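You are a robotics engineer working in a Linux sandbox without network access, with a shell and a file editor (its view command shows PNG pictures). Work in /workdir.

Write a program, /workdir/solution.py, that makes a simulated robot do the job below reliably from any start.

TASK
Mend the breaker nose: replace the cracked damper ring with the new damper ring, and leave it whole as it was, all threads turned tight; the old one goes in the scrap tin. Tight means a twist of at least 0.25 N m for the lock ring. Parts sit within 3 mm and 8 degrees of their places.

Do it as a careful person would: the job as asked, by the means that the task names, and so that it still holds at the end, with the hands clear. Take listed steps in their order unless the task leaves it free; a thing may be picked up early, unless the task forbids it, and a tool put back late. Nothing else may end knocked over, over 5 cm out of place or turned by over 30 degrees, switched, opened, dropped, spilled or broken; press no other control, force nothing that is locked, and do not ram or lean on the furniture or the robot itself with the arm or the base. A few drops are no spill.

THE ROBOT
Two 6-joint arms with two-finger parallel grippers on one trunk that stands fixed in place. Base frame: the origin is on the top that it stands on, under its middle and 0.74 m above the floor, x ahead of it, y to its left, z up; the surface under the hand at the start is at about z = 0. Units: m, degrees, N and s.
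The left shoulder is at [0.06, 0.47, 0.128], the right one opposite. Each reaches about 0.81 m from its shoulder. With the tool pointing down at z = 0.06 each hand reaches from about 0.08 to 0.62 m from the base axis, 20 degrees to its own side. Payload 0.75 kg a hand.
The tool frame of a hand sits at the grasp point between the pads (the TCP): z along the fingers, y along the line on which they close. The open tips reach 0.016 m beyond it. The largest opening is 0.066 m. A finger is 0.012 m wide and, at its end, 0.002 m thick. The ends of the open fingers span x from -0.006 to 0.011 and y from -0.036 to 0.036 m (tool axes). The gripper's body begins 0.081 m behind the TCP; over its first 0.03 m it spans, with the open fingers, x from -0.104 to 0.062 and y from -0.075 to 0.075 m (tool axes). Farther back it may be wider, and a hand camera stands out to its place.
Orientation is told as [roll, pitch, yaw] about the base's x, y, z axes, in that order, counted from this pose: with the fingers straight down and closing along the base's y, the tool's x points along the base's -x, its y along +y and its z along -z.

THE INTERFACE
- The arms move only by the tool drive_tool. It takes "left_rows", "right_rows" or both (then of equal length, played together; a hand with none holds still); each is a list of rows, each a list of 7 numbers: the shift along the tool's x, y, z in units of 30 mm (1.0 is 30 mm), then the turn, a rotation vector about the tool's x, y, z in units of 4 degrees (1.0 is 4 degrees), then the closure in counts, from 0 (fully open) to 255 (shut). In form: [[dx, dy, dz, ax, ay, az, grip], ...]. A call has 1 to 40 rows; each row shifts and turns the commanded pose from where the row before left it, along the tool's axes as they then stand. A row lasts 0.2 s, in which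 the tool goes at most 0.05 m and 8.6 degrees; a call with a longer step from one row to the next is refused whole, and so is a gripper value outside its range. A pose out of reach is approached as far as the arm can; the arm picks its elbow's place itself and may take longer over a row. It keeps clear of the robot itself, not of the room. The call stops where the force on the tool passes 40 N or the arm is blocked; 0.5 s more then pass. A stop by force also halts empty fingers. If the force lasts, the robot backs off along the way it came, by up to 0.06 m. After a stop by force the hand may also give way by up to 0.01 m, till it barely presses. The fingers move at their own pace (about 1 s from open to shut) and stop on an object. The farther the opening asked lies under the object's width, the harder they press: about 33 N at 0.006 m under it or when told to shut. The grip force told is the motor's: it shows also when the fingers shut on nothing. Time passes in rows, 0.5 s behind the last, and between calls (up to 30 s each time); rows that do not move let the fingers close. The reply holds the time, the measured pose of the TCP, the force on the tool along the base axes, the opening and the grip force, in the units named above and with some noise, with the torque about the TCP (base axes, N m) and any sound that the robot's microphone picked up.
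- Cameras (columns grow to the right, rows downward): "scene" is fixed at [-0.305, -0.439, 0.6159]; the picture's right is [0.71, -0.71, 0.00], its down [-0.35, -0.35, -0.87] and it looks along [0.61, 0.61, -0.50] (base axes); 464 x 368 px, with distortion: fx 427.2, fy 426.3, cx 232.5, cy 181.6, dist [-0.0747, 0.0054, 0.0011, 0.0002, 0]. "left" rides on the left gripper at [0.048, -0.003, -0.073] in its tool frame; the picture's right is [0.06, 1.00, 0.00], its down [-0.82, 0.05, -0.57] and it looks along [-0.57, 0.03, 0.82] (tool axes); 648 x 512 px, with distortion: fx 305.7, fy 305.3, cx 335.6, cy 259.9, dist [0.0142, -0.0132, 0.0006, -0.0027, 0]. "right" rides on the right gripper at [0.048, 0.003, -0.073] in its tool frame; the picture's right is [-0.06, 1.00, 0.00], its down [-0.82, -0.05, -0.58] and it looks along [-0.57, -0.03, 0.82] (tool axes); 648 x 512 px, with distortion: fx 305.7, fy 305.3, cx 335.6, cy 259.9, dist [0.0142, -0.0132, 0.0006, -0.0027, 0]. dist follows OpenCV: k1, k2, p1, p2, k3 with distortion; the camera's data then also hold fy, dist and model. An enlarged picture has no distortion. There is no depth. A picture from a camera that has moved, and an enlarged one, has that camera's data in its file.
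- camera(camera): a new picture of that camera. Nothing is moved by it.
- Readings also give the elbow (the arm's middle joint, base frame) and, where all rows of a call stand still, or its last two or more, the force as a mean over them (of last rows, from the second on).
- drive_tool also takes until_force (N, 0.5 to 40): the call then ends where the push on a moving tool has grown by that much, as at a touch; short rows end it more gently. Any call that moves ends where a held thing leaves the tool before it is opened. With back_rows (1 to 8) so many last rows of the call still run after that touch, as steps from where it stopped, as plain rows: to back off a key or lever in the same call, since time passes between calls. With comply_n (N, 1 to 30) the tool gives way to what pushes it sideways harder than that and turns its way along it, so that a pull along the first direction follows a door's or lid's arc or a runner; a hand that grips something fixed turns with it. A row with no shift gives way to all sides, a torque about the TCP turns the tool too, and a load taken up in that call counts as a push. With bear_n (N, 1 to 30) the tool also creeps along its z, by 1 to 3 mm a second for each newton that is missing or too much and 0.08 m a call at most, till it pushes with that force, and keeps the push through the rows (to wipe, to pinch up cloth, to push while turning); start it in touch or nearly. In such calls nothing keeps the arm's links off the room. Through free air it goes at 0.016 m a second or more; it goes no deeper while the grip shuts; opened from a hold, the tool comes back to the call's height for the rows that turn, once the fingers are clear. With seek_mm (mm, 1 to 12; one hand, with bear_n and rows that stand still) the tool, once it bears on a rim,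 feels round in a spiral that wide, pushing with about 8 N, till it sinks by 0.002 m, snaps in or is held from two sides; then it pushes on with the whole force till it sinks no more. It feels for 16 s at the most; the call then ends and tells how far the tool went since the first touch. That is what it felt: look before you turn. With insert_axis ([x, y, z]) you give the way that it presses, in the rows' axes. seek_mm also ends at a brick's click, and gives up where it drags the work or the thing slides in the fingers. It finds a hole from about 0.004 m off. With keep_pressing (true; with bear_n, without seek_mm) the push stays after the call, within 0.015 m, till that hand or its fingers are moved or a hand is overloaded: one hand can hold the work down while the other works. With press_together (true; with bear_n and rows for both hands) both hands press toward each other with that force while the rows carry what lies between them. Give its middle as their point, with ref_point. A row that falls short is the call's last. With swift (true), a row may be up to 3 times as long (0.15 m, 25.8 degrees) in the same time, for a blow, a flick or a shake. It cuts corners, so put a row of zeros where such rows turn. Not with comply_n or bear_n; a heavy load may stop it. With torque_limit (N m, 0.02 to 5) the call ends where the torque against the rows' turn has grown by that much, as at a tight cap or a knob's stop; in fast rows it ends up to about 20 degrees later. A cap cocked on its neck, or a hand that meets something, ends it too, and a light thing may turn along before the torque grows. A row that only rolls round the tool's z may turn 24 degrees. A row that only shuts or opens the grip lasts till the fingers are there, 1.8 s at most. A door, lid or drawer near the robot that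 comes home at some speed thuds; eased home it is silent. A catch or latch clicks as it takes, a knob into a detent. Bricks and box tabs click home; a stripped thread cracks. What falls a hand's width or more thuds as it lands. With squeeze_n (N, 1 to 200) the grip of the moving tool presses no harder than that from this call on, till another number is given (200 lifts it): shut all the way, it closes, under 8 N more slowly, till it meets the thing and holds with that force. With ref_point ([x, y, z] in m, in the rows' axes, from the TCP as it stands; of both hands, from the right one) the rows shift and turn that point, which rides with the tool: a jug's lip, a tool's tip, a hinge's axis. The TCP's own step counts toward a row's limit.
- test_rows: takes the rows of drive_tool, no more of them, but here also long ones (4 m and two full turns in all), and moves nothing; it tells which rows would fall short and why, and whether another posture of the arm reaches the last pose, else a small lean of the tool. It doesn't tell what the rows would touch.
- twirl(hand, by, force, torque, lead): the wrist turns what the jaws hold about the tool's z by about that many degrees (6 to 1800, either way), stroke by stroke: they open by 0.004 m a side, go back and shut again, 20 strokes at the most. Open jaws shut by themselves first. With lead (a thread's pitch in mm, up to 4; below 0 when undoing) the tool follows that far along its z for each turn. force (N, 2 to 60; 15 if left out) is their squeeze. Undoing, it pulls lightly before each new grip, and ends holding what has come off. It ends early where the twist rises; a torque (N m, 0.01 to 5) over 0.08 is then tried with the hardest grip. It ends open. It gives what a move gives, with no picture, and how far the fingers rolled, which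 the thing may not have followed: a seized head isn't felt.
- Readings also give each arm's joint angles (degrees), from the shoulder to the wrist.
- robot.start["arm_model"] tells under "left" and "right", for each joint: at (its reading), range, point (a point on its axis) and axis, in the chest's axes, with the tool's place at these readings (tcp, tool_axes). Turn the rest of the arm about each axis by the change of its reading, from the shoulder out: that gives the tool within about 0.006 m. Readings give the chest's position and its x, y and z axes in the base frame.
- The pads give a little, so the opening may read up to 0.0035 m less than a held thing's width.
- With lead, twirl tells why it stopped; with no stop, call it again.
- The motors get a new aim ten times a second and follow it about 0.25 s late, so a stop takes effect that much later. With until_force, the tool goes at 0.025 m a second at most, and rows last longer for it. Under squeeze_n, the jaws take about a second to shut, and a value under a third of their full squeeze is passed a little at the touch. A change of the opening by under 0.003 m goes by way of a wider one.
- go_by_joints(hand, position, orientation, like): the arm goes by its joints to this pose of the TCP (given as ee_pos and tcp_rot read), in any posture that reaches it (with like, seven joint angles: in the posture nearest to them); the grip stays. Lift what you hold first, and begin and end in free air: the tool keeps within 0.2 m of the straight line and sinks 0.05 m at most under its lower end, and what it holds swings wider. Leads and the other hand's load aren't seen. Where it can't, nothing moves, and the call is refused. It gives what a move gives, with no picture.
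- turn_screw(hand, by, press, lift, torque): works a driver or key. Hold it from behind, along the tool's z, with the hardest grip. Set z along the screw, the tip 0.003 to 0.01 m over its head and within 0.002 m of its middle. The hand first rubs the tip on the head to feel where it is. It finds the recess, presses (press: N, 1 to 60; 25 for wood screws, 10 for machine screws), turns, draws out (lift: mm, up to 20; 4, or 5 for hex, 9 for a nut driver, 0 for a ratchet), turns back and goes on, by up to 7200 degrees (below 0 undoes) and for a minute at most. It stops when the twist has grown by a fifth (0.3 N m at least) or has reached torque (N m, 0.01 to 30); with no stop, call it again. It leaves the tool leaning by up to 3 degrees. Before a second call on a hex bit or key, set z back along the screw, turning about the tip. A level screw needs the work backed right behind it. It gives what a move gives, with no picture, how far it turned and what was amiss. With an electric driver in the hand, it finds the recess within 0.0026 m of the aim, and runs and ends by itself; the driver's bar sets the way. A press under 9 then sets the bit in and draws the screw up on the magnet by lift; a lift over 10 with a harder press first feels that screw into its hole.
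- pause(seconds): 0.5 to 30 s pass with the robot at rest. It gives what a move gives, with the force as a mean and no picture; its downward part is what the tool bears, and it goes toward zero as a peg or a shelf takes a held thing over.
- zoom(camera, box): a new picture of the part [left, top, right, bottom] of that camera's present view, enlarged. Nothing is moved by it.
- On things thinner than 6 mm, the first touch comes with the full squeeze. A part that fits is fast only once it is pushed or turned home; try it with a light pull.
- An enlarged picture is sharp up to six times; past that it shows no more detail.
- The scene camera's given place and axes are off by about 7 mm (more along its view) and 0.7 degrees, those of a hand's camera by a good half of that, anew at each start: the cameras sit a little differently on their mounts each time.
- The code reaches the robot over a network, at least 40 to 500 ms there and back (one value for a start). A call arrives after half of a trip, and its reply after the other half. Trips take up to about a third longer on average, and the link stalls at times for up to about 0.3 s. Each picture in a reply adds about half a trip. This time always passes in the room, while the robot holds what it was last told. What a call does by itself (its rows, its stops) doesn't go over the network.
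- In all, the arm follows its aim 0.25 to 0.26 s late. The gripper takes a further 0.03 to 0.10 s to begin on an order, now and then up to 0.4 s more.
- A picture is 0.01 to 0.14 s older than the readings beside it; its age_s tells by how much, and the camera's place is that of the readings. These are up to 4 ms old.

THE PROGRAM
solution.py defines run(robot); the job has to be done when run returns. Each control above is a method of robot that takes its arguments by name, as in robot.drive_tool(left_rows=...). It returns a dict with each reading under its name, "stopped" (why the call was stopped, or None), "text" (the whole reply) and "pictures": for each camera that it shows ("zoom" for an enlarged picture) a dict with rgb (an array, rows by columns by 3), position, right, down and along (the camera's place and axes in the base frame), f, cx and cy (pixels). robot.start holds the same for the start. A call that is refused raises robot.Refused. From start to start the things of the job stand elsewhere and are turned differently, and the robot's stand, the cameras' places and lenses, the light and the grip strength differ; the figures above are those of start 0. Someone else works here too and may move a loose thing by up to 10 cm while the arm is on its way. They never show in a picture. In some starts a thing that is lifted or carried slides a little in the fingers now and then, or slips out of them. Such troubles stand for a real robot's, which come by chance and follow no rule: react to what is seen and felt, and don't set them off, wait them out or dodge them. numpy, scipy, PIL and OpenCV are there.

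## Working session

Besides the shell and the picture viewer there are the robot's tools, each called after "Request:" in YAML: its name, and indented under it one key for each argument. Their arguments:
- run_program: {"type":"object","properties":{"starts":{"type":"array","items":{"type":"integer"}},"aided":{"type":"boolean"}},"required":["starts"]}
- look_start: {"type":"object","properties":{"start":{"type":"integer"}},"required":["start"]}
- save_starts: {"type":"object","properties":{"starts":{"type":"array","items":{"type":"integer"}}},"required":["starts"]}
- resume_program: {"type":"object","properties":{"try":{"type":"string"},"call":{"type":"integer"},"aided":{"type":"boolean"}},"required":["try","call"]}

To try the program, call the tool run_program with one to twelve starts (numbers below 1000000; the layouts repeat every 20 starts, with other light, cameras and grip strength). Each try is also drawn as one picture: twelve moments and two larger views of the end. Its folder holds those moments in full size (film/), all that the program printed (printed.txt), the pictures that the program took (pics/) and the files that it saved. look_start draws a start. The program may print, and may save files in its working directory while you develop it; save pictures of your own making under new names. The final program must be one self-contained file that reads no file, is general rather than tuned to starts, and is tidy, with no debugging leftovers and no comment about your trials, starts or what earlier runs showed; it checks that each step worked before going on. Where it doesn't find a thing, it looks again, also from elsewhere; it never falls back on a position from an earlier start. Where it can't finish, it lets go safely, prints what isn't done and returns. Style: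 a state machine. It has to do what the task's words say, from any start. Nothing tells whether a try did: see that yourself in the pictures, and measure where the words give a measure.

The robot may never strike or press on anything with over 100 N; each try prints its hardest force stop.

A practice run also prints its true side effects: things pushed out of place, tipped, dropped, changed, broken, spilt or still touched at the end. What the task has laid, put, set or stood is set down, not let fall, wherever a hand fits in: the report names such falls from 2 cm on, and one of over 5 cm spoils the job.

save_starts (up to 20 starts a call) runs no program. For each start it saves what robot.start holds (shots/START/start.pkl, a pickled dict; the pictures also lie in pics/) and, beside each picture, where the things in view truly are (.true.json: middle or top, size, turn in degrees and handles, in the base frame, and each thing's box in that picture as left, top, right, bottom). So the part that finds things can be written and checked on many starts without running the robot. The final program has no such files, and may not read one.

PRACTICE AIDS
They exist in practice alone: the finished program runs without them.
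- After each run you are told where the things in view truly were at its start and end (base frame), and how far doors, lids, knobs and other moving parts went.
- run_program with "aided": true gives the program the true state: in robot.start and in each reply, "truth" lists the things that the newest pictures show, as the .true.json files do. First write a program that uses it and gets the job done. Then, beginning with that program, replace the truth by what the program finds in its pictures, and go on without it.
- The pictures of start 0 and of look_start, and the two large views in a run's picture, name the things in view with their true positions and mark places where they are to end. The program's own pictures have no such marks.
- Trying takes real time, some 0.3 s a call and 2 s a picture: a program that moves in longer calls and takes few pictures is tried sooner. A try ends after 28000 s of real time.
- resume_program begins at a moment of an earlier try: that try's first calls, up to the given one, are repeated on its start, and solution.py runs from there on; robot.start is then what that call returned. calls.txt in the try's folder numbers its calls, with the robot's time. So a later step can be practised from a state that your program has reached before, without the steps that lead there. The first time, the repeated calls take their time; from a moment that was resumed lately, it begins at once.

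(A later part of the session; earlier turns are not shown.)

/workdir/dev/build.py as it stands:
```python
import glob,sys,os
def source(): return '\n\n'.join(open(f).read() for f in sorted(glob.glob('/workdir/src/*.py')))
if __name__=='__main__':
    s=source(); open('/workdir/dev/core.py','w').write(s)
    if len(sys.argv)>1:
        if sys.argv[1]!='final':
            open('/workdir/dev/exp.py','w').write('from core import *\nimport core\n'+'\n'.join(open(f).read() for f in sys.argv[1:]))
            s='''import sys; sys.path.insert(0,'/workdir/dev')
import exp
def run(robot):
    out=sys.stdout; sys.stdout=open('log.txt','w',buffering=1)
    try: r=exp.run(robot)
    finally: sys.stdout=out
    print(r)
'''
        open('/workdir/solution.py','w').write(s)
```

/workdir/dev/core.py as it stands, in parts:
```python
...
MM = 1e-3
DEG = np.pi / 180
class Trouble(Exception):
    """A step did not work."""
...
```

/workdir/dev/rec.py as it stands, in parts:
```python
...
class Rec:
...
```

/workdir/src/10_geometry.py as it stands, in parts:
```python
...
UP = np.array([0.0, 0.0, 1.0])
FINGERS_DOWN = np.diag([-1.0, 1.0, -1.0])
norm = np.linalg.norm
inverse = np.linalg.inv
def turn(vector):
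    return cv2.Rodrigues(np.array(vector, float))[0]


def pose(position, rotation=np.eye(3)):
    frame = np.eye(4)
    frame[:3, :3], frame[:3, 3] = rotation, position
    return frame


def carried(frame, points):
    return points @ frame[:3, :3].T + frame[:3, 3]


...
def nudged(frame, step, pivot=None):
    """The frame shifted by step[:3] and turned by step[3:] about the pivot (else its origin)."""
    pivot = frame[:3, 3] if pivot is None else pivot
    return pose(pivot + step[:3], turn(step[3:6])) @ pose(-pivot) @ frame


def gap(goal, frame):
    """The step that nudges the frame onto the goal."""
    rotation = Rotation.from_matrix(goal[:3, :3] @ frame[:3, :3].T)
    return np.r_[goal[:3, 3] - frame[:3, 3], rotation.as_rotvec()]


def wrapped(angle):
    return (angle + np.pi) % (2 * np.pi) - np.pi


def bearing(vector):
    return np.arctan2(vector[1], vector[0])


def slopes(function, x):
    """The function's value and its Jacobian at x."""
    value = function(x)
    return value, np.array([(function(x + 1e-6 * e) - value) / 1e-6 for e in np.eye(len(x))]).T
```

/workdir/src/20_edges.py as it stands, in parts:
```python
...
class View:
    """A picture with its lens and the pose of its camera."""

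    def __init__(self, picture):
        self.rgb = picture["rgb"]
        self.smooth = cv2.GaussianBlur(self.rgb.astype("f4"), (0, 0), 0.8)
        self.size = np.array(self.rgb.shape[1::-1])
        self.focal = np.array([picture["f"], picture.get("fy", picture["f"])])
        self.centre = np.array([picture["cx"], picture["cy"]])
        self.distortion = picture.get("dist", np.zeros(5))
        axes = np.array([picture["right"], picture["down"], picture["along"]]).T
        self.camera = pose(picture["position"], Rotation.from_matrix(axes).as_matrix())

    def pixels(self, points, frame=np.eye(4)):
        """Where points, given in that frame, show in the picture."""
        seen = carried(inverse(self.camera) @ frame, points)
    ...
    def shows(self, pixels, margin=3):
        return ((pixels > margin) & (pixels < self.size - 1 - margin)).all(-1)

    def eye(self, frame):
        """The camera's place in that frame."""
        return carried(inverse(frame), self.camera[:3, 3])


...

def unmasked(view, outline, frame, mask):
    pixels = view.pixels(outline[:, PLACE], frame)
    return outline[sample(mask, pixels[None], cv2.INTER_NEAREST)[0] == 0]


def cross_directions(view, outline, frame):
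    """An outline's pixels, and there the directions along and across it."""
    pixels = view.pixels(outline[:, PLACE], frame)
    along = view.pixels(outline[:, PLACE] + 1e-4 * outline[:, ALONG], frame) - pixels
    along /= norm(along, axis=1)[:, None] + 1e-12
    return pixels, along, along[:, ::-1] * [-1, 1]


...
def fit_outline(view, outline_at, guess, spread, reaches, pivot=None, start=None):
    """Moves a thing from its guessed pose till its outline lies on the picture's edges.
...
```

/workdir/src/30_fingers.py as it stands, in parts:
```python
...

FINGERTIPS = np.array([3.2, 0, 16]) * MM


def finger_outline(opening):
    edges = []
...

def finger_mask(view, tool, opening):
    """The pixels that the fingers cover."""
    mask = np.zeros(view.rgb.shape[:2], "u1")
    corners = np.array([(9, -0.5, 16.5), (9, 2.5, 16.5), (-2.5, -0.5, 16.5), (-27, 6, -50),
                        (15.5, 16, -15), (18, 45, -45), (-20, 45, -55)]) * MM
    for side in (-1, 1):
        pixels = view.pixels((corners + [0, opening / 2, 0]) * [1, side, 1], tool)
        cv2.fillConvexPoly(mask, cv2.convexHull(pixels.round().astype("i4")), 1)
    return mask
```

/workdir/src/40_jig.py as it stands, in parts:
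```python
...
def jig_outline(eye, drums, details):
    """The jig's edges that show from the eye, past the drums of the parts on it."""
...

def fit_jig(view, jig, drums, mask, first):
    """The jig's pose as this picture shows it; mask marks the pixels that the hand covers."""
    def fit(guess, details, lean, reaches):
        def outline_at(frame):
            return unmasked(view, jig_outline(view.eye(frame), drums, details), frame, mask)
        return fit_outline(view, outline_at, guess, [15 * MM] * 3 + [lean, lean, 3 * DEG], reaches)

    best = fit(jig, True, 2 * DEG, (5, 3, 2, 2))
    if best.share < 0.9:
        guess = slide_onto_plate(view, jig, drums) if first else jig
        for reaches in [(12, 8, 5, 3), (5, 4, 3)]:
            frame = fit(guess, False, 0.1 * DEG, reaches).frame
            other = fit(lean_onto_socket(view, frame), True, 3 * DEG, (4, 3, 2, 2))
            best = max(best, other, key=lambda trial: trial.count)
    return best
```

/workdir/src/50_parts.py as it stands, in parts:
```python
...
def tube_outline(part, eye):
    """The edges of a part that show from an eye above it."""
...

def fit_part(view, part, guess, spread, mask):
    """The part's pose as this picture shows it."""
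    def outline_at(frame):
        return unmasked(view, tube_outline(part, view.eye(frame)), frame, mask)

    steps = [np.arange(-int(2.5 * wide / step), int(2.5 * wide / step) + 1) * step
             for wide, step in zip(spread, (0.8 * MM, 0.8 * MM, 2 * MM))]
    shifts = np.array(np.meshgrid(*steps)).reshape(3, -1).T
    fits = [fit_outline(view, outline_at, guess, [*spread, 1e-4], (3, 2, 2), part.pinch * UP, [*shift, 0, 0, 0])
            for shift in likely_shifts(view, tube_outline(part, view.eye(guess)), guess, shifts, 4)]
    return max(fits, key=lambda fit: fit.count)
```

View /workdir/v/a.png

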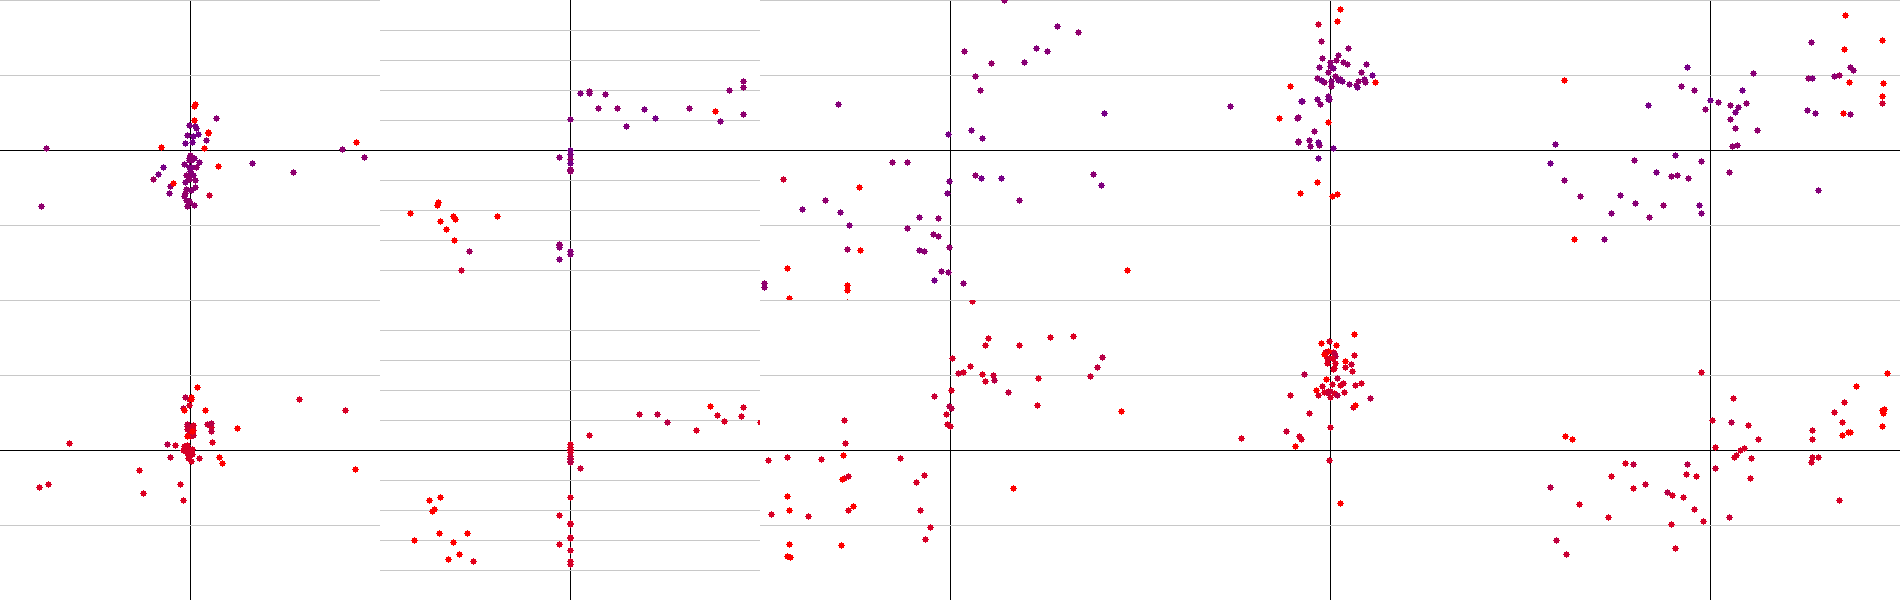

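```bash
cd /workdir && cat >> src/10_geometry.py <<'E'


def level(position, yaw=0.0):
    return pose(position, turn(yaw * UP))
E
cat > src/60_arm.py <<'E'
# ---------------------------------------------------------------- the arms

JOINTS = [0, 1, 3, 4, 5, 6]
WAIST, SHOULDER, ROLL = 0, 1, 5
ALL_JOINTS, BUT_SHOULDER = np.ones(6), np.arange(6) != SHOULDER
LOWEST = np.array([-30, -13, 26, -60, -60, -169]) * DEG
HIGHEST = np.array([120, 67, 170, 60, 122, 169]) * DEG
STICKING = np.array([0.15, 1.05, 0.38, 0.25, 0.28, 0.35]) * DEG
SAG = np.array([0, -0.35, 0, 0.3, 0, 0]) * DEG
WIDEST = 66 * MM
TIP = 16 * MM


def hand_at(position, yaw):
    """The tool's pose with the fingers straight down and their tips at that place."""
    return level(position, yaw) @ pose(TIP * UP, FINGERS_DOWN)


class Chain:
    """An arm's kinematics, as its motors know them."""

    def __init__(self, start, side):
        model = start["arm_model"][side]
        chest = np.array(start["chest position"])
        self.home = np.radians(model["at"])[JOINTS]
        self.points = np.array(model["point"])[JOINTS] + chest
        self.axes = [axis / norm(axis) for axis in np.array(model["axis"])[JOINTS]]
        axes = Rotation.from_matrix(np.array(model["tool_axes"]).T).as_matrix()
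        self.tool = pose(model["tcp"] + chest, axes)

    def forward(self, joints):
        """The tool's pose and Jacobian."""
        link, axes, points = np.eye(4), [], []
        for axis, point, angle in zip(self.axes, self.points, joints - self.home):
            axes.append(link[:3, :3] @ axis)
            points.append(carried(link, point))
            rotation = turn(axis * angle)
            link = link @ pose(point - rotation @ point, rotation)
        tool = link @ self.tool
        return tool, np.c_[np.cross(axes, tool[:3, 3] - points), axes].T

    def solve(self, goal, joints, moving=ALL_JOINTS):
        """The joints, from these on, that bring the tool nearest to the goal."""
        weight = np.array([1, 1, 1, 0.05, 0.05, 0.05])
        for _ in range(15):
            tool, slope = self.forward(joints)
            slope = slope * moving * weight[:, None]
            miss = gap(goal, tool) * weight
            step = np.linalg.solve(slope.T @ slope + 1e-7 * np.eye(6), slope.T @ miss)
            joints = joints + step / max(1, abs(step).max() / 0.4)
            if abs(step).max() < 1e-5:
                break
        return joints


class Arm:
    """One arm, moved by the true pose of its tool, which it learns from sightings of the jig.

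    The bias holds what the six joints truly have beyond their readings, and a shift of the arm.
    """

    def __init__(self, robot, side):
        self.robot, self.side = robot, side
        self.chain = Chain(robot.start, side)
        self.shoulder = self.chain.points[SHOULDER] * [1, 1, 0]
        self.inward = -np.sign(self.shoulder[1])
        self.told_mount = inverse(self.chain.tool) @ View(robot.start["pictures"][side]).camera
        self.mount = self.told_mount
        self.bias = np.zeros(9)
        self.doubt = np.diag([*np.array([4, 1, 1, 3, 3, 4]) * DEG, 0.04, 0.04, 0.002]) ** 2
        self.sighted_at = None
        self.lag = SAG.copy()
        self.closure = 0.0
        self.read(robot.start)
        self.aim = self.joints

    # What the arm knows

    def read(self, reply):
        side = self.side
        rotation = Rotation.from_euler("xyz", reply[side + "_tcp_rot"], degrees=True).as_matrix()
        told = pose(reply[side + "_ee_pos"], rotation @ FINGERS_DOWN)
        rounded = np.radians(reply[side + "_joint angles"])[JOINTS]
        self.joints = self.chain.solve(told, rounded, BUT_SHOULDER)
        self.opening = reply[side + "_grip_width"]
        self.twist = reply[side + "_wrist_torque"][2]
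        self.reply = reply

    def tool_at(self, joints, bias=None):
        bias = self.bias if bias is None else bias
        return pose(bias[6:]) @ self.chain.forward(joints + bias[:6])[0]

    @property
    def tool(self):
        return self.tool_at(self.joints)

    @property
    def tips(self):
        return carried(self.tool, TIP * UP)

    def outward(self, position):
        return bearing(position - self.shoulder)

    def joints_for(self, tool, near=None, moving=ALL_JOINTS):
        """The readings at which the tool truly has that pose."""
        if near is None:
            outward = self.outward(tool[:3, 3])
            roll = wrapped(outward - bearing(-tool[:, 0]))
            near = np.array([self.inward * outward, 0.3, 1.3, 0, 1.5, self.inward * roll])
        goal = pose(-self.bias[6:]) @ tool
        return wrapped(self.chain.solve(goal, near + self.bias[:6], moving) - self.bias[:6])

    def reaches(self, tool):
        joints = self.joints_for(tool)
        return (norm(gap(tool, self.tool_at(joints))) < 1e-4
                and (joints > LOWEST).all() and (joints < HIGHEST).all())

    def within_reach(self, tool):
        """That pose, leant outward or drawn in as little as the arm needs."""
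        tips = carried(tool, TIP * UP)
        out = turn(self.outward(tips) * UP)[:, 0]
        if norm((tips - self.shoulder)[:2]) < 0.33:
            out = -out
        for step in range(16):
            lean = np.cross(out, UP) * min(step, 6) * 3 * DEG
            eased = nudged(tool, np.r_[-out * max(step - 6, 0) * 0.015, lean], tips)
            if self.reaches(eased):
                return eased
        raise Trouble(f"the {self.side} arm does not reach that far")

    def look(self):
        """A new picture of the hand's camera, with the camera's true pose."""
        view = View(self.robot.camera(camera=self.side)["pictures"][self.side])
        self.joints = self.chain.solve(view.camera @ inverse(self.told_mount), self.joints)
        view.camera = self.tool @ self.mount
        view.covered = finger_mask(view, self.tool, self.opening)
        return view

    def learn(self, view, fit, jig):
        """Corrects the bias by a sighting of the jig (a Kalman step)."""
        if self.sighted_at is not None:
            moved = min(1.0, 0.1 + norm(self.joints - self.sighted_at))
            self.doubt[:6, :6] += moved * np.diag(np.array([0.1, 0.1, 0.1, 0.3, 0.3, 0.2]) * DEG) ** 2
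        self.sighted_at = self.joints
        seen = self.mount @ inverse(view.camera) @ fit.frame
        noise = 4 * inverse(fit.information + np.eye(6))
        noise += np.diag([0.1 * MM] * 3 + [0.03 * DEG] * 3) ** 2

        def miss_at(bias):
            return gap(inverse(jig) @ self.tool_at(self.joints, bias) @ seen, np.eye(4))

        bias = self.bias
        for _ in range(3):
            miss, slope = slopes(miss_at, bias)
            gain = self.doubt @ slope.T @ inverse(slope @ self.doubt @ slope.T + noise)
            bias = self.bias - gain @ (miss + slope @ (self.bias - bias))
        self.bias, self.doubt = bias, self.doubt - gain @ slope @ self.doubt
        view.camera = self.tool @ self.mount

    # What the arm does

    def rows_to(self, joints, stride=35 * MM, swing=7 * DEG):
        """Rows that take the command along a straight line to the pose of these joints."""
        here, there = (self.chain.forward(end)[0] for end in (self.aim, joints))
        way = gap(there, here)
        angle = norm(way[3:])
        if abs(joints - self.aim)[ROLL] > 1:
            angle = norm(way[3:5]) + abs(joints - self.aim)[[WAIST, ROLL]].sum()
        count = int(np.ceil(max(1, norm(way[:3]) / stride, angle / swing)))
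        rows = []
        for between in np.linspace(self.aim, joints, count + 1)[1:]:
            there = pose(here[:3, 3] + way[:3] / count, self.chain.forward(between)[0][:3, :3])
            step = gap(inverse(here) @ there, np.eye(4)) / ([30 * MM] * 3 + [4 * DEG] * 3)
            rows.append([*step.tolist(), self.closure])
            here = there
        self.aim = joints
        return rows

    def still(self, count):
        return [[0.0] * 6 + [self.closure]] * count

    def drive(self, rows, **options):
        """Plays the rows, and tells whether they ran to their end."""
        for first in range(0, len(rows), 40):
            options[self.side + "_rows"] = rows[first:first + 40]
            self.read(self.robot.drive_tool(**options))
            if self.reply["stopped"] or "as far as the arm can" in self.reply["text"]:
                self.aim = self.joints
                return False
        return True

    def move(self, *tools, stride=35 * MM):
        """Goes through the poses. Each joint is led by its friction and eased at the end."""
        rows, joints = [], self.joints
        for tool in tools:
            before, joints = joints, self.joints_for(tool)
            lead = STICKING * np.clip((joints - before) / (0.1 * DEG), -1, 1)
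            rows += self.rows_to(joints + self.lag + lead, stride) + self.still(1)
        return self.drive(rows + self.still(1) + self.rows_to(joints + self.lag))

    def settle(self, tool, sideways, upright, tries=10):
        """Trims the pose in free air, sparing the shoulder, which sticks most."""
        for attempt in range(tries + 1):
            miss = gap(tool, self.tool)
            there = norm(miss[:2]) < sideways and abs(miss[2]) < upright and norm(miss[3:]) < 1.3 * DEG
            if there or attempt == tries:
                return there
            joints = self.joints_for(tool, self.joints, BUT_SHOULDER)
            if norm(gap(tool, self.tool_at(joints))[3:]) > 0.7 * DEG:
                joints = self.joints_for(tool)
            if not self.move(self.tool_at(joints), stride=10 * MM):
                return False
            self.lag = np.clip(self.lag + 0.3 * (joints - self.joints), SAG - 0.8 * DEG, SAG + 0.8 * DEG)

    def roll(self, angle, swing, **options):
        """Turns the hand about its own axis; a positive angle is anticlockwise from above."""
        joints = self.aim - self.inward * angle * np.eye(6)[ROLL]
        count = int(np.ceil(abs(angle) / swing))
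        self.aim = joints
        return self.drive([[0, 0, 0, 0, 0, float(-angle / count / (4 * DEG)), self.closure]] * count,
                          **options)

    def grip(self, opening, **options):
        self.closure = float(np.interp(opening / MM, [0, 6, 18.8, 35, 50, 66], [255, 230, 180, 120, 60, 0]))
        self.drive(self.still(2), **options)
E
python3 - <<'E'
import re
s=open('/workdir/src/20_edges.py').read()
s=s.replace('''as_matrix())

    def pixels''','''as_matrix())
        self.covered = np.zeros(self.rgb.shape[:2], "u1")

    def pixels''').replace('"""A picture with its lens and the pose of its camera."""','"""A picture with its lens, the pose of its camera and the pixels that the hand covers."""')
s=s.replace('''        return ((pixels > margin) & (pixels < self.size - 1 - margin)).all(-1)
''','''        inside = np.clip(pixels, margin, self.size - 1 - margin)
        column, row = np.moveaxis(inside.round().astype(int), -1, 0)
        return (inside == pixels).all(-1) & (self.covered[row, column] == 0)

    def cover(self, points, frame, value=1):
        hull = cv2.convexHull(self.pixels(points, frame).round().astype("i4"))
        cv2.fillConvexPoly(self.covered, hull, value)
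''')
i=s.index('def unmasked');j=s.index('def cross_directions');s=s[:i]+s[j:]
open('/workdir/src/20_edges.py','w').write(s)
s=open('/workdir/src/30_fingers.py').read()
s=s[:s.index('def finger_mask')]+'''def cover_fingers(view, tool, opening):
    corners = np.array([(9, -0.5, 16.5), (9, 2.5, 16.5), (-2.5, -0.5, 16.5), (-27, 6, -50),
                        (15.5, 16, -15), (18, 45, -45), (-20, 45, -55)]) * MM
    for side in (-1, 1):
        view.cover((corners + [0, opening / 2, 0]) * [1, side, 1], tool)
'''
s=s.replace("FINGERTIPS = np.array([3.2, 0, 16]) * MM\n\n\n","")
open('/workdir/src/30_fingers.py','w').write(s)
s=open('/workdir/src/60_arm.py').read().replace("view.covered = finger_mask(view, self.tool, self.opening)","cover_fingers(view, self.tool, self.opening)");open('/workdir/src/60_arm.py','w').write(s)
s=open('/workdir/src/40_jig.py').read().replace("drums, mask, first","drums, first").replace("; mask marks the pixels that the hand covers","; at first the guess may be far off")
s=s.replace('''        def outline_at(frame):
            return unmasked(view, jig_outline(view.eye(frame), drums, details), frame, mask)
        return fit_outline(view, outline_at, guess, [15 * MM] * 3 + [lean, lean, 3 * DEG], reaches)''','''        return fit_outline(view, lambda frame: jig_outline(view.eye(frame), drums, details), guess,
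                           [15 * MM] * 3 + [lean, lean, 3 * DEG], reaches)''')
open('/workdir/src/40_jig.py','w').write(s)
s=open('/workdir/src/50_parts.py').read().replace("spread, mask)","spread)").replace("unmasked(view, tube_outline(part, view.eye(frame)), frame, mask)","tube_outline(part, view.eye(frame))");open('/workdir/src/50_parts.py','w').write(s)
E
cat > dev/e4.py <<'E'
from rec import Rec
def run(robot):
    robot=Rec(robot);arms=[Arm(robot,k) for k in('left','right')]
    n=np.array([t for t in robot.start['truth'] if t['name']=='dust cap'][0]['centre']);n[2]=0
    def at(a,az,r,z,dy=0): az=a.inward*az*DEG;return hand_at(a.shoulder+[r*np.cos(az),r*np.sin(az),z],az+a.inward*dy*DEG)
    for a in arms: a.move(at(a,25,.31,.29));print(a.joints/DEG,a.reply['stopped'])
    robot.camera(camera='scene')
    for a in arms:
        for T in (at(a,45,.3,.285,-25),at(a,70,.3,.28,0),at(a,80,.31,.28,-75)):
            a.move(T);print(a.reaches(T),a.joints/DEG,a.reply['stopped']);a.look()
        y=a.outward(n);u=turn(y*UP)[:,0]
        for T in (hand_at(n-.06*u+.22*UP,y),hand_at(n+.19*UP,0),hand_at(n-.03*u+.2*UP,y-a.inward*150*DEG)):
            a.move(a.within_reach(T));print(a.reaches(T),a.joints/DEG,a.reply['stopped']);a.look()
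        a.move(at(a,60,.33,.29),at(a,25,.31,.29))
E
python3 dev/build.py dev/e4.py
```

```text
(no output)
```

Request:
run_program:
  starts: [100,103,105,106,107,110,111,113,114,115,118,119]
  aided: true

```text
start 100: the program ran to its end; ended at 67 s after 29 calls; force stops 0; side effects: none; picture: runs/012_start100/film.png
truly, at the start (base frame, m): new damper ring middle [0.289, 0.136, 0.007], turned 169.0 degrees; thrust collar middle [0.285, 0.04, 0.084], turned -90.0 degrees; grip sleeve middle [0.285, 0.04, 0.105], turned -90.0 degrees; lock ring middle [0.285, 0.04, 0.127], turned -90.0 degrees; dust cap middle [0.285, 0.04, 0.145], turned -90.0 degrees; cracked damper ring middle [0.285, 0.04, 0.073], turned -90.0 degrees; scrap tin top [0.175, -0.059, 0.004], turned -86.0 degrees; scrap tin middle [0.175, -0.059, 0.018], turned -86.0 degrees; breaker leaflet middle [0.532, 0.169, 0.133], turned -88.0 degrees; extension bar middle [-0.015, 0.34, 0.009], turned -94.0 degrees
truly, at the end (base frame, m): new damper ring middle [0.289, 0.136, 0.007], turned 169.0 degrees; thrust collar middle [0.285, 0.04, 0.084], turned -90.0 degrees; grip sleeve middle [0.285, 0.04, 0.105], turned -90.0 degrees; lock ring middle [0.285, 0.04, 0.127], turned -90.0 degrees; dust cap middle [0.285, 0.04, 0.145], turned -90.0 degrees; cracked damper ring middle [0.285, 0.04, 0.073], turned -90.0 degrees; scrap tin top [0.175, -0.059, 0.004], turned -86.0 degrees; breaker leaflet middle [0.532, 0.169, 0.133], turned -88.0 degrees; demolition breaker middle [0.539, -0.374, 0.04], turned -90.0 degrees; scrap tin middle [0.175, -0.059, 0.018], turned -86.0 degrees
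None

start 103: the program ran to its end; ended at 75 s after 29 calls; force stops 0; side effects: none; picture: runs/012_start103/film.png
truly, at the start (base frame, m): new damper ring middle [0.32, 0.098, 0.007], turned 147.0 degrees; grip sleeve middle [0.235, -0.01, 0.105], turned -90.0 degrees; lock ring middle [0.235, -0.01, 0.127], turned -90.0 degrees; dust cap middle [0.235, -0.01, 0.145], turned -90.0 degrees; cracked damper ring middle [0.235, -0.01, 0.073], turned -90.0 degrees; scrap tin top [0.227, -0.168, 0.004], turned -110.0 degrees; breaker leaflet middle [0.493, 0.121, 0.133], turned -92.0 degrees; scrap tin middle [0.227, -0.168, 0.018], turned -110.0 degrees; demolition breaker middle [0.489, -0.424, 0.04], turned -90.0 degrees
truly, at the end (base frame, m): new damper ring middle [0.32, 0.098, 0.007], turned 147.0 degrees; thrust collar middle [0.235, -0.01, 0.084], turned -90.0 degrees; grip sleeve middle [0.235, -0.01, 0.105], turned -90.0 degrees; lock ring middle [0.235, -0.01, 0.127], turned -90.0 degrees; dust cap middle [0.235, -0.01, 0.145], turned -90.0 degrees; cracked damper ring middle [0.235, -0.01, 0.073], turned -90.0 degrees; scrap tin top [0.227, -0.168, 0.004], turned -110.0 degrees; demolition breaker middle [0.489, -0.424, 0.04], turned -90.0 degrees; breaker leaflet middle [0.493, 0.121, 0.133], turned -92.0 degrees; scrap tin middle [0.227, -0.168, 0.018], turned -110.0 degrees
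None

start 105: the program ran to its end; ended at 65 s after 29 calls; force stops 0; side effects: none; picture: runs/012_start105/film.png
truly, at the start (base frame, m): new damper ring middle [0.315, 0.137, 0.007], turned 164.0 degrees; thrust collar middle [0.285, 0.04, 0.084], turned -90.0 degrees; grip sleeve middle [0.285, 0.04, 0.105], turned -90.0 degrees; lock ring middle [0.285, 0.04, 0.127], turned -90.0 degrees; dust cap middle [0.285, 0.04, 0.145], turned -90.0 degrees; cracked damper ring middle [0.285, 0.04, 0.073], turned -90.0 degrees; scrap tin top [0.3, -0.105, 0.004], turned -92.0 degrees; scrap tin middle [0.3, -0.105, 0.018], turned -92.0 degrees; breaker leaflet middle [0.55, 0.097, 0.133], turned -87.0 degrees
truly, at the end (base frame, m): new damper ring middle [0.315, 0.137, 0.007], turned 164.0 degrees; thrust collar middle [0.285, 0.04, 0.084], turned -90.0 degrees; grip sleeve middle [0.285, 0.04, 0.105], turned -90.0 degrees; lock ring middle [0.285, 0.04, 0.127], turned -90.0 degrees; dust cap middle [0.285, 0.04, 0.145], turned -90.0 degrees; cracked damper ring middle [0.285, 0.04, 0.073], turned -90.0 degrees; scrap tin top [0.3, -0.105, 0.004], turned -92.0 degrees; demolition breaker middle [0.539, -0.374, 0.04], turned -90.0 degrees; scrap tin middle [0.3, -0.105, 0.018], turned -92.0 degrees; breaker leaflet middle [0.55, 0.097, 0.133], turned -87.0 degrees
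None

start 106: the program ran to its end; ended at 66 s after 29 calls; force stops 0; side effects: none; picture: runs/012_start106/film.png
truly, at the start (base frame, m): new damper ring middle [0.211, 0.12, 0.007], turned -54.0 degrees; thrust collar middle [0.285, -0.01, 0.084], turned -90.0 degrees; grip sleeve middle [0.285, -0.01, 0.105], turned -90.0 degrees; lock ring middle [0.285, -0.01, 0.127], turned -90.0 degrees; dust cap middle [0.285, -0.01, 0.145], turned -90.0 degrees; cracked damper ring middle [0.285, -0.01, 0.073], turned -90.0 degrees; scrap tin top [0.198, -0.217, 0.004], turned -79.0 degrees; scrap tin middle [0.198, -0.217, 0.018], turned -79.0 degrees; breaker leaflet middle [0.498, -0.059, 0.133], turned -100.0 degrees
truly, at the end (base frame, m): new damper ring middle [0.211, 0.12, 0.007], turned -54.0 degrees; thrust collar middle [0.285, -0.01, 0.084], turned -90.0 degrees; grip sleeve middle [0.285, -0.01, 0.105], turned -90.0 degrees; lock ring middle [0.285, -0.01, 0.127], turned -90.0 degrees; dust cap middle [0.285, -0.01, 0.145], turned -90.0 degrees; cracked damper ring middle [0.285, -0.01, 0.073], turned -90.0 degrees; scrap tin top [0.198, -0.217, 0.004], turned -79.0 degrees; demolition breaker middle [0.539, -0.424, 0.04], turned -90.0 degrees; scrap tin middle [0.198, -0.217, 0.018], turned -79.0 degrees; breaker leaflet middle [0.498, -0.059, 0.133], turned -100.0 degrees
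None

start 107: the program ran to its end; ended at 69 s after 29 calls; force stops 0; side effects: none; picture: runs/012_start107/film.png
truly, at the start (base frame, m): new damper ring middle [0.095, 0.196, 0.007], turned -4.0 degrees; thrust collar middle [0.185, -0.01, 0.084], turned -90.0 degrees; grip sleeve middle [0.185, -0.01, 0.105], turned -90.0 degrees; lock ring middle [0.185, -0.01, 0.127], turned -90.0 degrees; dust cap middle [0.185, -0.01, 0.145], turned -90.0 degrees; cracked damper ring middle [0.185, -0.01, 0.073], turned -90.0 degrees; scrap tin top [0.165, -0.257, 0.004], turned -96.0 degrees; breaker leaflet middle [0.363, 0.087, 0.133], turned -80.0 degrees; scrap tin middle [0.165, -0.257, 0.018], turned -96.0 degrees; demolition breaker middle [0.439, -0.424, 0.04], turned -90.0 degrees
truly, at the end (base frame, m): new damper ring middle [0.095, 0.196, 0.007], turned -4.0 degrees; thrust collar middle [0.185, -0.01, 0.084], turned -90.0 degrees; grip sleeve middle [0.185, -0.01, 0.105], turned -90.0 degrees; lock ring middle [0.185, -0.01, 0.127], turned -90.0 degrees; dust cap middle [0.185, -0.01, 0.145], turned -90.0 degrees; cracked damper ring middle [0.185, -0.01, 0.073], turned -90.0 degrees; scrap tin top [0.165, -0.257, 0.004], turned -96.0 degrees; demolition breaker middle [0.439, -0.424, 0.04], turned -90.0 degrees; breaker leaflet middle [0.363, 0.087, 0.133], turned -80.0 degrees; scrap tin middle [0.165, -0.257, 0.018], turned -96.0 degrees
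None

start 110: the program ran to its end; ended at 65 s after 29 calls; force stops 0; side effects: none; picture: runs/012_start110/film.png
truly, at the start (base frame, m): new damper ring middle [0.326, 0.128, 0.007], turned 85.0 degrees; grip sleeve middle [0.335, -0.01, 0.105], turned -90.0 degrees; lock ring middle [0.335, -0.01, 0.127], turned -90.0 degrees; dust cap middle [0.335, -0.01, 0.145], turned -90.0 degrees; cracked damper ring middle [0.335, -0.01, 0.073], turned -90.0 degrees; scrap tin top [0.444, -0.183, 0.004], turned -61.0 degrees; breaker leaflet middle [0.502, 0.149, 0.133], turned -90.0 degrees; scrap tin middle [0.444, -0.183, 0.018], turned -61.0 degrees; extension bar middle [0.035, 0.29, 0.009], turned -94.0 degrees
truly, at the end (base frame, m): new damper ring middle [0.326, 0.128, 0.007], turned 85.0 degrees; grip sleeve middle [0.335, -0.01, 0.105], turned -90.0 degrees; lock ring middle [0.335, -0.01, 0.127], turned -90.0 degrees; dust cap middle [0.335, -0.01, 0.145], turned -90.0 degrees; cracked damper ring middle [0.335, -0.01, 0.073], turned -90.0 degrees; scrap tin top [0.444, -0.183, 0.004], turned -61.0 degrees; breaker leaflet middle [0.502, 0.149, 0.133], turned -90.0 degrees; scrap tin middle [0.444, -0.183, 0.018], turned -61.0 degrees; demolition breaker middle [0.589, -0.424, 0.04], turned -90.0 degrees; extension bar middle [0.035, 0.29, 0.009], turned -94.0 degrees
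None

start 111: the program ran to its end; ended at 60 s after 29 calls; force stops 0; side effects: none; picture: runs/012_start111/film.png
truly, at the start (base frame, m): new damper ring middle [0.071, 0.117, 0.007], turned 94.0 degrees; grip sleeve middle [0.235, -0.01, 0.105], turned -90.0 degrees; lock ring middle [0.235, -0.01, 0.127], turned -90.0 degrees; dust cap middle [0.235, -0.01, 0.145], turned -90.0 degrees; cracked damper ring middle [0.235, -0.01, 0.073], turned -90.0 degrees; scrap tin top [0.248, -0.245, 0.004], turned -117.0 degrees; scrap tin middle [0.248, -0.245, 0.018], turned -117.0 degrees; demolition breaker middle [0.489, -0.424, 0.04], turned -90.0 degrees; breaker leaflet middle [0.507, 0.106, 0.133], turned -88.0 degrees
truly, at the end (base frame, m): new damper ring middle [0.071, 0.117, 0.007], turned 94.0 degrees; grip sleeve middle [0.235, -0.01, 0.105], turned -90.0 degrees; lock ring middle [0.235, -0.01, 0.127], turned -90.0 degrees; dust cap middle [0.235, -0.01, 0.145], turned -90.0 degrees; cracked damper ring middle [0.235, -0.01, 0.073], turned -90.0 degrees; scrap tin top [0.248, -0.245, 0.004], turned -117.0 degrees; demolition breaker middle [0.489, -0.424, 0.04], turned -90.0 degrees; scrap tin middle [0.248, -0.245, 0.018], turned -117.0 degrees; breaker leaflet middle [0.507, 0.106, 0.133], turned -88.0 degrees
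None

start 113: the program ran to its end; ended at 69 s after 29 calls; force stops 0; side effects: none; picture: runs/012_start113/film.png
truly, at the start (base frame, m): new damper ring middle [0.344, 0.128, 0.007], turned -21.0 degrees; thrust collar middle [0.285, -0.01, 0.084], turned -90.0 degrees; grip sleeve middle [0.285, -0.01, 0.105], turned -90.0 degrees; lock ring middle [0.285, -0.01, 0.127], turned -90.0 degrees; dust cap middle [0.285, -0.01, 0.145], turned -90.0 degrees; cracked damper ring middle [0.285, -0.01, 0.073], turned -90.0 degrees; scrap tin top [0.319, -0.171, 0.004], turned -94.0 degrees; scrap tin middle [0.319, -0.171, 0.018], turned -94.0 degrees; breaker leaflet middle [0.541, -0.001, 0.133], turned -85.0 degrees
truly, at the end (base frame, m): new damper ring middle [0.344, 0.128, 0.007], turned -21.0 degrees; thrust collar middle [0.285, -0.01, 0.084], turned -90.0 degrees; grip sleeve middle [0.285, -0.01, 0.105], turned -90.0 degrees; lock ring middle [0.285, -0.01, 0.127], turned -90.0 degrees; dust cap middle [0.285, -0.01, 0.145], turned -90.0 degrees; cracked damper ring middle [0.285, -0.01, 0.073], turned -90.0 degrees; scrap tin top [0.319, -0.171, 0.004], turned -94.0 degrees; scrap tin middle [0.319, -0.171, 0.018], turned -94.0 degrees; demolition breaker middle [0.539, -0.424, 0.04], turned -90.0 degrees
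None

start 114: the program ran to its end; ended at 69 s after 29 calls; force stops 0; side effects: none; picture: runs/012_start114/film.png
truly, at the start (base frame, m): new damper ring middle [0.247, -0.048, 0.007], turned -84.0 degrees; grip sleeve middle [0.185, 0.04, 0.105], turned -90.0 degrees; lock ring middle [0.185, 0.04, 0.127], turned -90.0 degrees; dust cap middle [0.185, 0.04, 0.145], turned -90.0 degrees; cracked damper ring middle [0.185, 0.04, 0.073], turned -90.0 degrees; scrap tin top [0.136, -0.202, 0.004], turned -61.0 degrees; breaker leaflet middle [0.428, 0.077, 0.133], turned -82.0 degrees; scrap tin middle [0.136, -0.202, 0.018], turned -61.0 degrees; demolition breaker middle [0.439, -0.374, 0.04], turned -90.0 degrees
truly, at the end (base frame, m): new damper ring middle [0.247, -0.048, 0.007], turned -84.0 degrees; grip sleeve middle [0.185, 0.04, 0.105], turned -90.0 degrees; lock ring middle [0.185, 0.04, 0.127], turned -90.0 degrees; dust cap middle [0.185, 0.04, 0.145], turned -90.0 degrees; cracked damper ring middle [0.185, 0.04, 0.073], turned -90.0 degrees; scrap tin top [0.136, -0.202, 0.004], turned -61.0 degrees; demolition breaker middle [0.439, -0.374, 0.04], turned -90.0 degrees; breaker leaflet middle [0.428, 0.077, 0.133], turned -82.0 degrees; scrap tin middle [0.136, -0.202, 0.018], turned -61.0 degrees
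None

start 115: the program ran to its end; ended at 64 s after 29 calls; force stops 0; side effects: none; picture: runs/012_start115/film.png
truly, at the start (base frame, m): new damper ring middle [0.147, 0.024, 0.007], turned 61.0 degrees; thrust collar middle [0.235, -0.01, 0.084], turned -90.0 degrees; grip sleeve middle [0.235, -0.01, 0.105], turned -90.0 degrees; lock ring middle [0.235, -0.01, 0.127], turned -90.0 degrees; dust cap middle [0.235, -0.01, 0.145], turned -90.0 degrees; cracked damper ring middle [0.235, -0.01, 0.073], turned -90.0 degrees; scrap tin top [0.275, -0.226, 0.004], turned -90.0 degrees; scrap tin middle [0.275, -0.226, 0.018], turned -90.0 degrees; demolition breaker middle [0.489, -0.424, 0.04], turned -90.0 degrees; breaker leaflet middle [0.444, 0.132, 0.133], turned -78.0 degrees
truly, at the end (base frame, m): new damper ring middle [0.147, 0.024, 0.007], turned 61.0 degrees; thrust collar middle [0.235, -0.01, 0.084], turned -90.0 degrees; grip sleeve middle [0.235, -0.01, 0.105], turned -90.0 degrees; lock ring middle [0.235, -0.01, 0.127], turned -90.0 degrees; dust cap middle [0.235, -0.01, 0.145], turned -90.0 degrees; cracked damper ring middle [0.235, -0.01, 0.073], turned -90.0 degrees; scrap tin top [0.275, -0.226, 0.004], turned -90.0 degrees; demolition breaker middle [0.489, -0.424, 0.04], turned -90.0 degrees; scrap tin middle [0.275, -0.226, 0.018], turned -90.0 degrees; breaker leaflet middle [0.444, 0.132, 0.133], turned -78.0 degrees
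None

start 118: the program ran to its end; ended at 68 s after 29 calls; force stops 0; side effects: none; picture: runs/012_start118/film.png
truly, at the start (base frame, m): new damper ring middle [0.114, -0.018, 0.007], turned 36.0 degrees; grip sleeve middle [0.235, -0.01, 0.105], turned -90.0 degrees; lock ring middle [0.235, -0.01, 0.127], turned -90.0 degrees; dust cap middle [0.235, -0.01, 0.145], turned -90.0 degrees; cracked damper ring middle [0.235, -0.01, 0.073], turned -90.0 degrees; scrap tin top [0.174, -0.243, 0.004], turned -123.0 degrees; demolition breaker middle [0.489, -0.424, 0.04], turned -90.0 degrees; scrap tin middle [0.174, -0.243, 0.018], turned -123.0 degrees; breaker leaflet middle [0.481, 0.038, 0.133], turned -85.0 degrees
truly, at the end (base frame, m): new damper ring middle [0.114, -0.018, 0.007], turned 36.0 degrees; thrust collar middle [0.235, -0.01, 0.084], turned -90.0 degrees; grip sleeve middle [0.235, -0.01, 0.105], turned -90.0 degrees; lock ring middle [0.235, -0.01, 0.127], turned -90.0 degrees; dust cap middle [0.235, -0.01, 0.145], turned -90.0 degrees; cracked damper ring middle [0.235, -0.01, 0.073], turned -90.0 degrees; scrap tin top [0.174, -0.243, 0.004], turned -123.0 degrees; demolition breaker middle [0.489, -0.424, 0.04], turned -90.0 degrees; scrap tin middle [0.174, -0.243, 0.018], turned -123.0 degrees; breaker leaflet middle [0.481, 0.038, 0.133], turned -85.0 degrees
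None

start 119: the program ran to its end; ended at 60 s after 29 calls; force stops 0; side effects: none; picture: runs/012_start119/film.png
truly, at the start (base frame, m): new damper ring middle [0.212, -0.129, 0.007], turned -162.0 degrees; grip sleeve middle [0.235, -0.01, 0.105], turned -90.0 degrees; lock ring middle [0.235, -0.01, 0.127], turned -90.0 degrees; dust cap middle [0.235, -0.01, 0.145], turned -90.0 degrees; cracked damper ring middle [0.235, -0.01, 0.073], turned -90.0 degrees; scrap tin top [0.192, -0.255, 0.004], turned -91.0 degrees; demolition breaker middle [0.489, -0.424, 0.04], turned -90.0 degrees; scrap tin middle [0.192, -0.255, 0.018], turned -91.0 degrees; breaker leaflet middle [0.432, 0.112, 0.133], turned -88.0 degrees
truly, at the end (base frame, m): new damper ring middle [0.212, -0.129, 0.007], turned -162.0 degrees; thrust collar middle [0.235, -0.01, 0.084], turned -90.0 degrees; grip sleeve middle [0.235, -0.01, 0.105], turned -90.0 degrees; lock ring middle [0.235, -0.01, 0.127], turned -90.0 degrees; dust cap middle [0.235, -0.01, 0.145], turned -90.0 degrees; cracked damper ring middle [0.235, -0.01, 0.073], turned -90.0 degrees; scrap tin top [0.192, -0.255, 0.004], turned -91.0 degrees; demolition breaker middle [0.489, -0.424, 0.04], turned -90.0 degrees; breaker leaflet middle [0.432, 0.112, 0.133], turned -88.0 degrees; scrap tin middle [0.192, -0.255, 0.018], turned -91.0 degrees
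None
```

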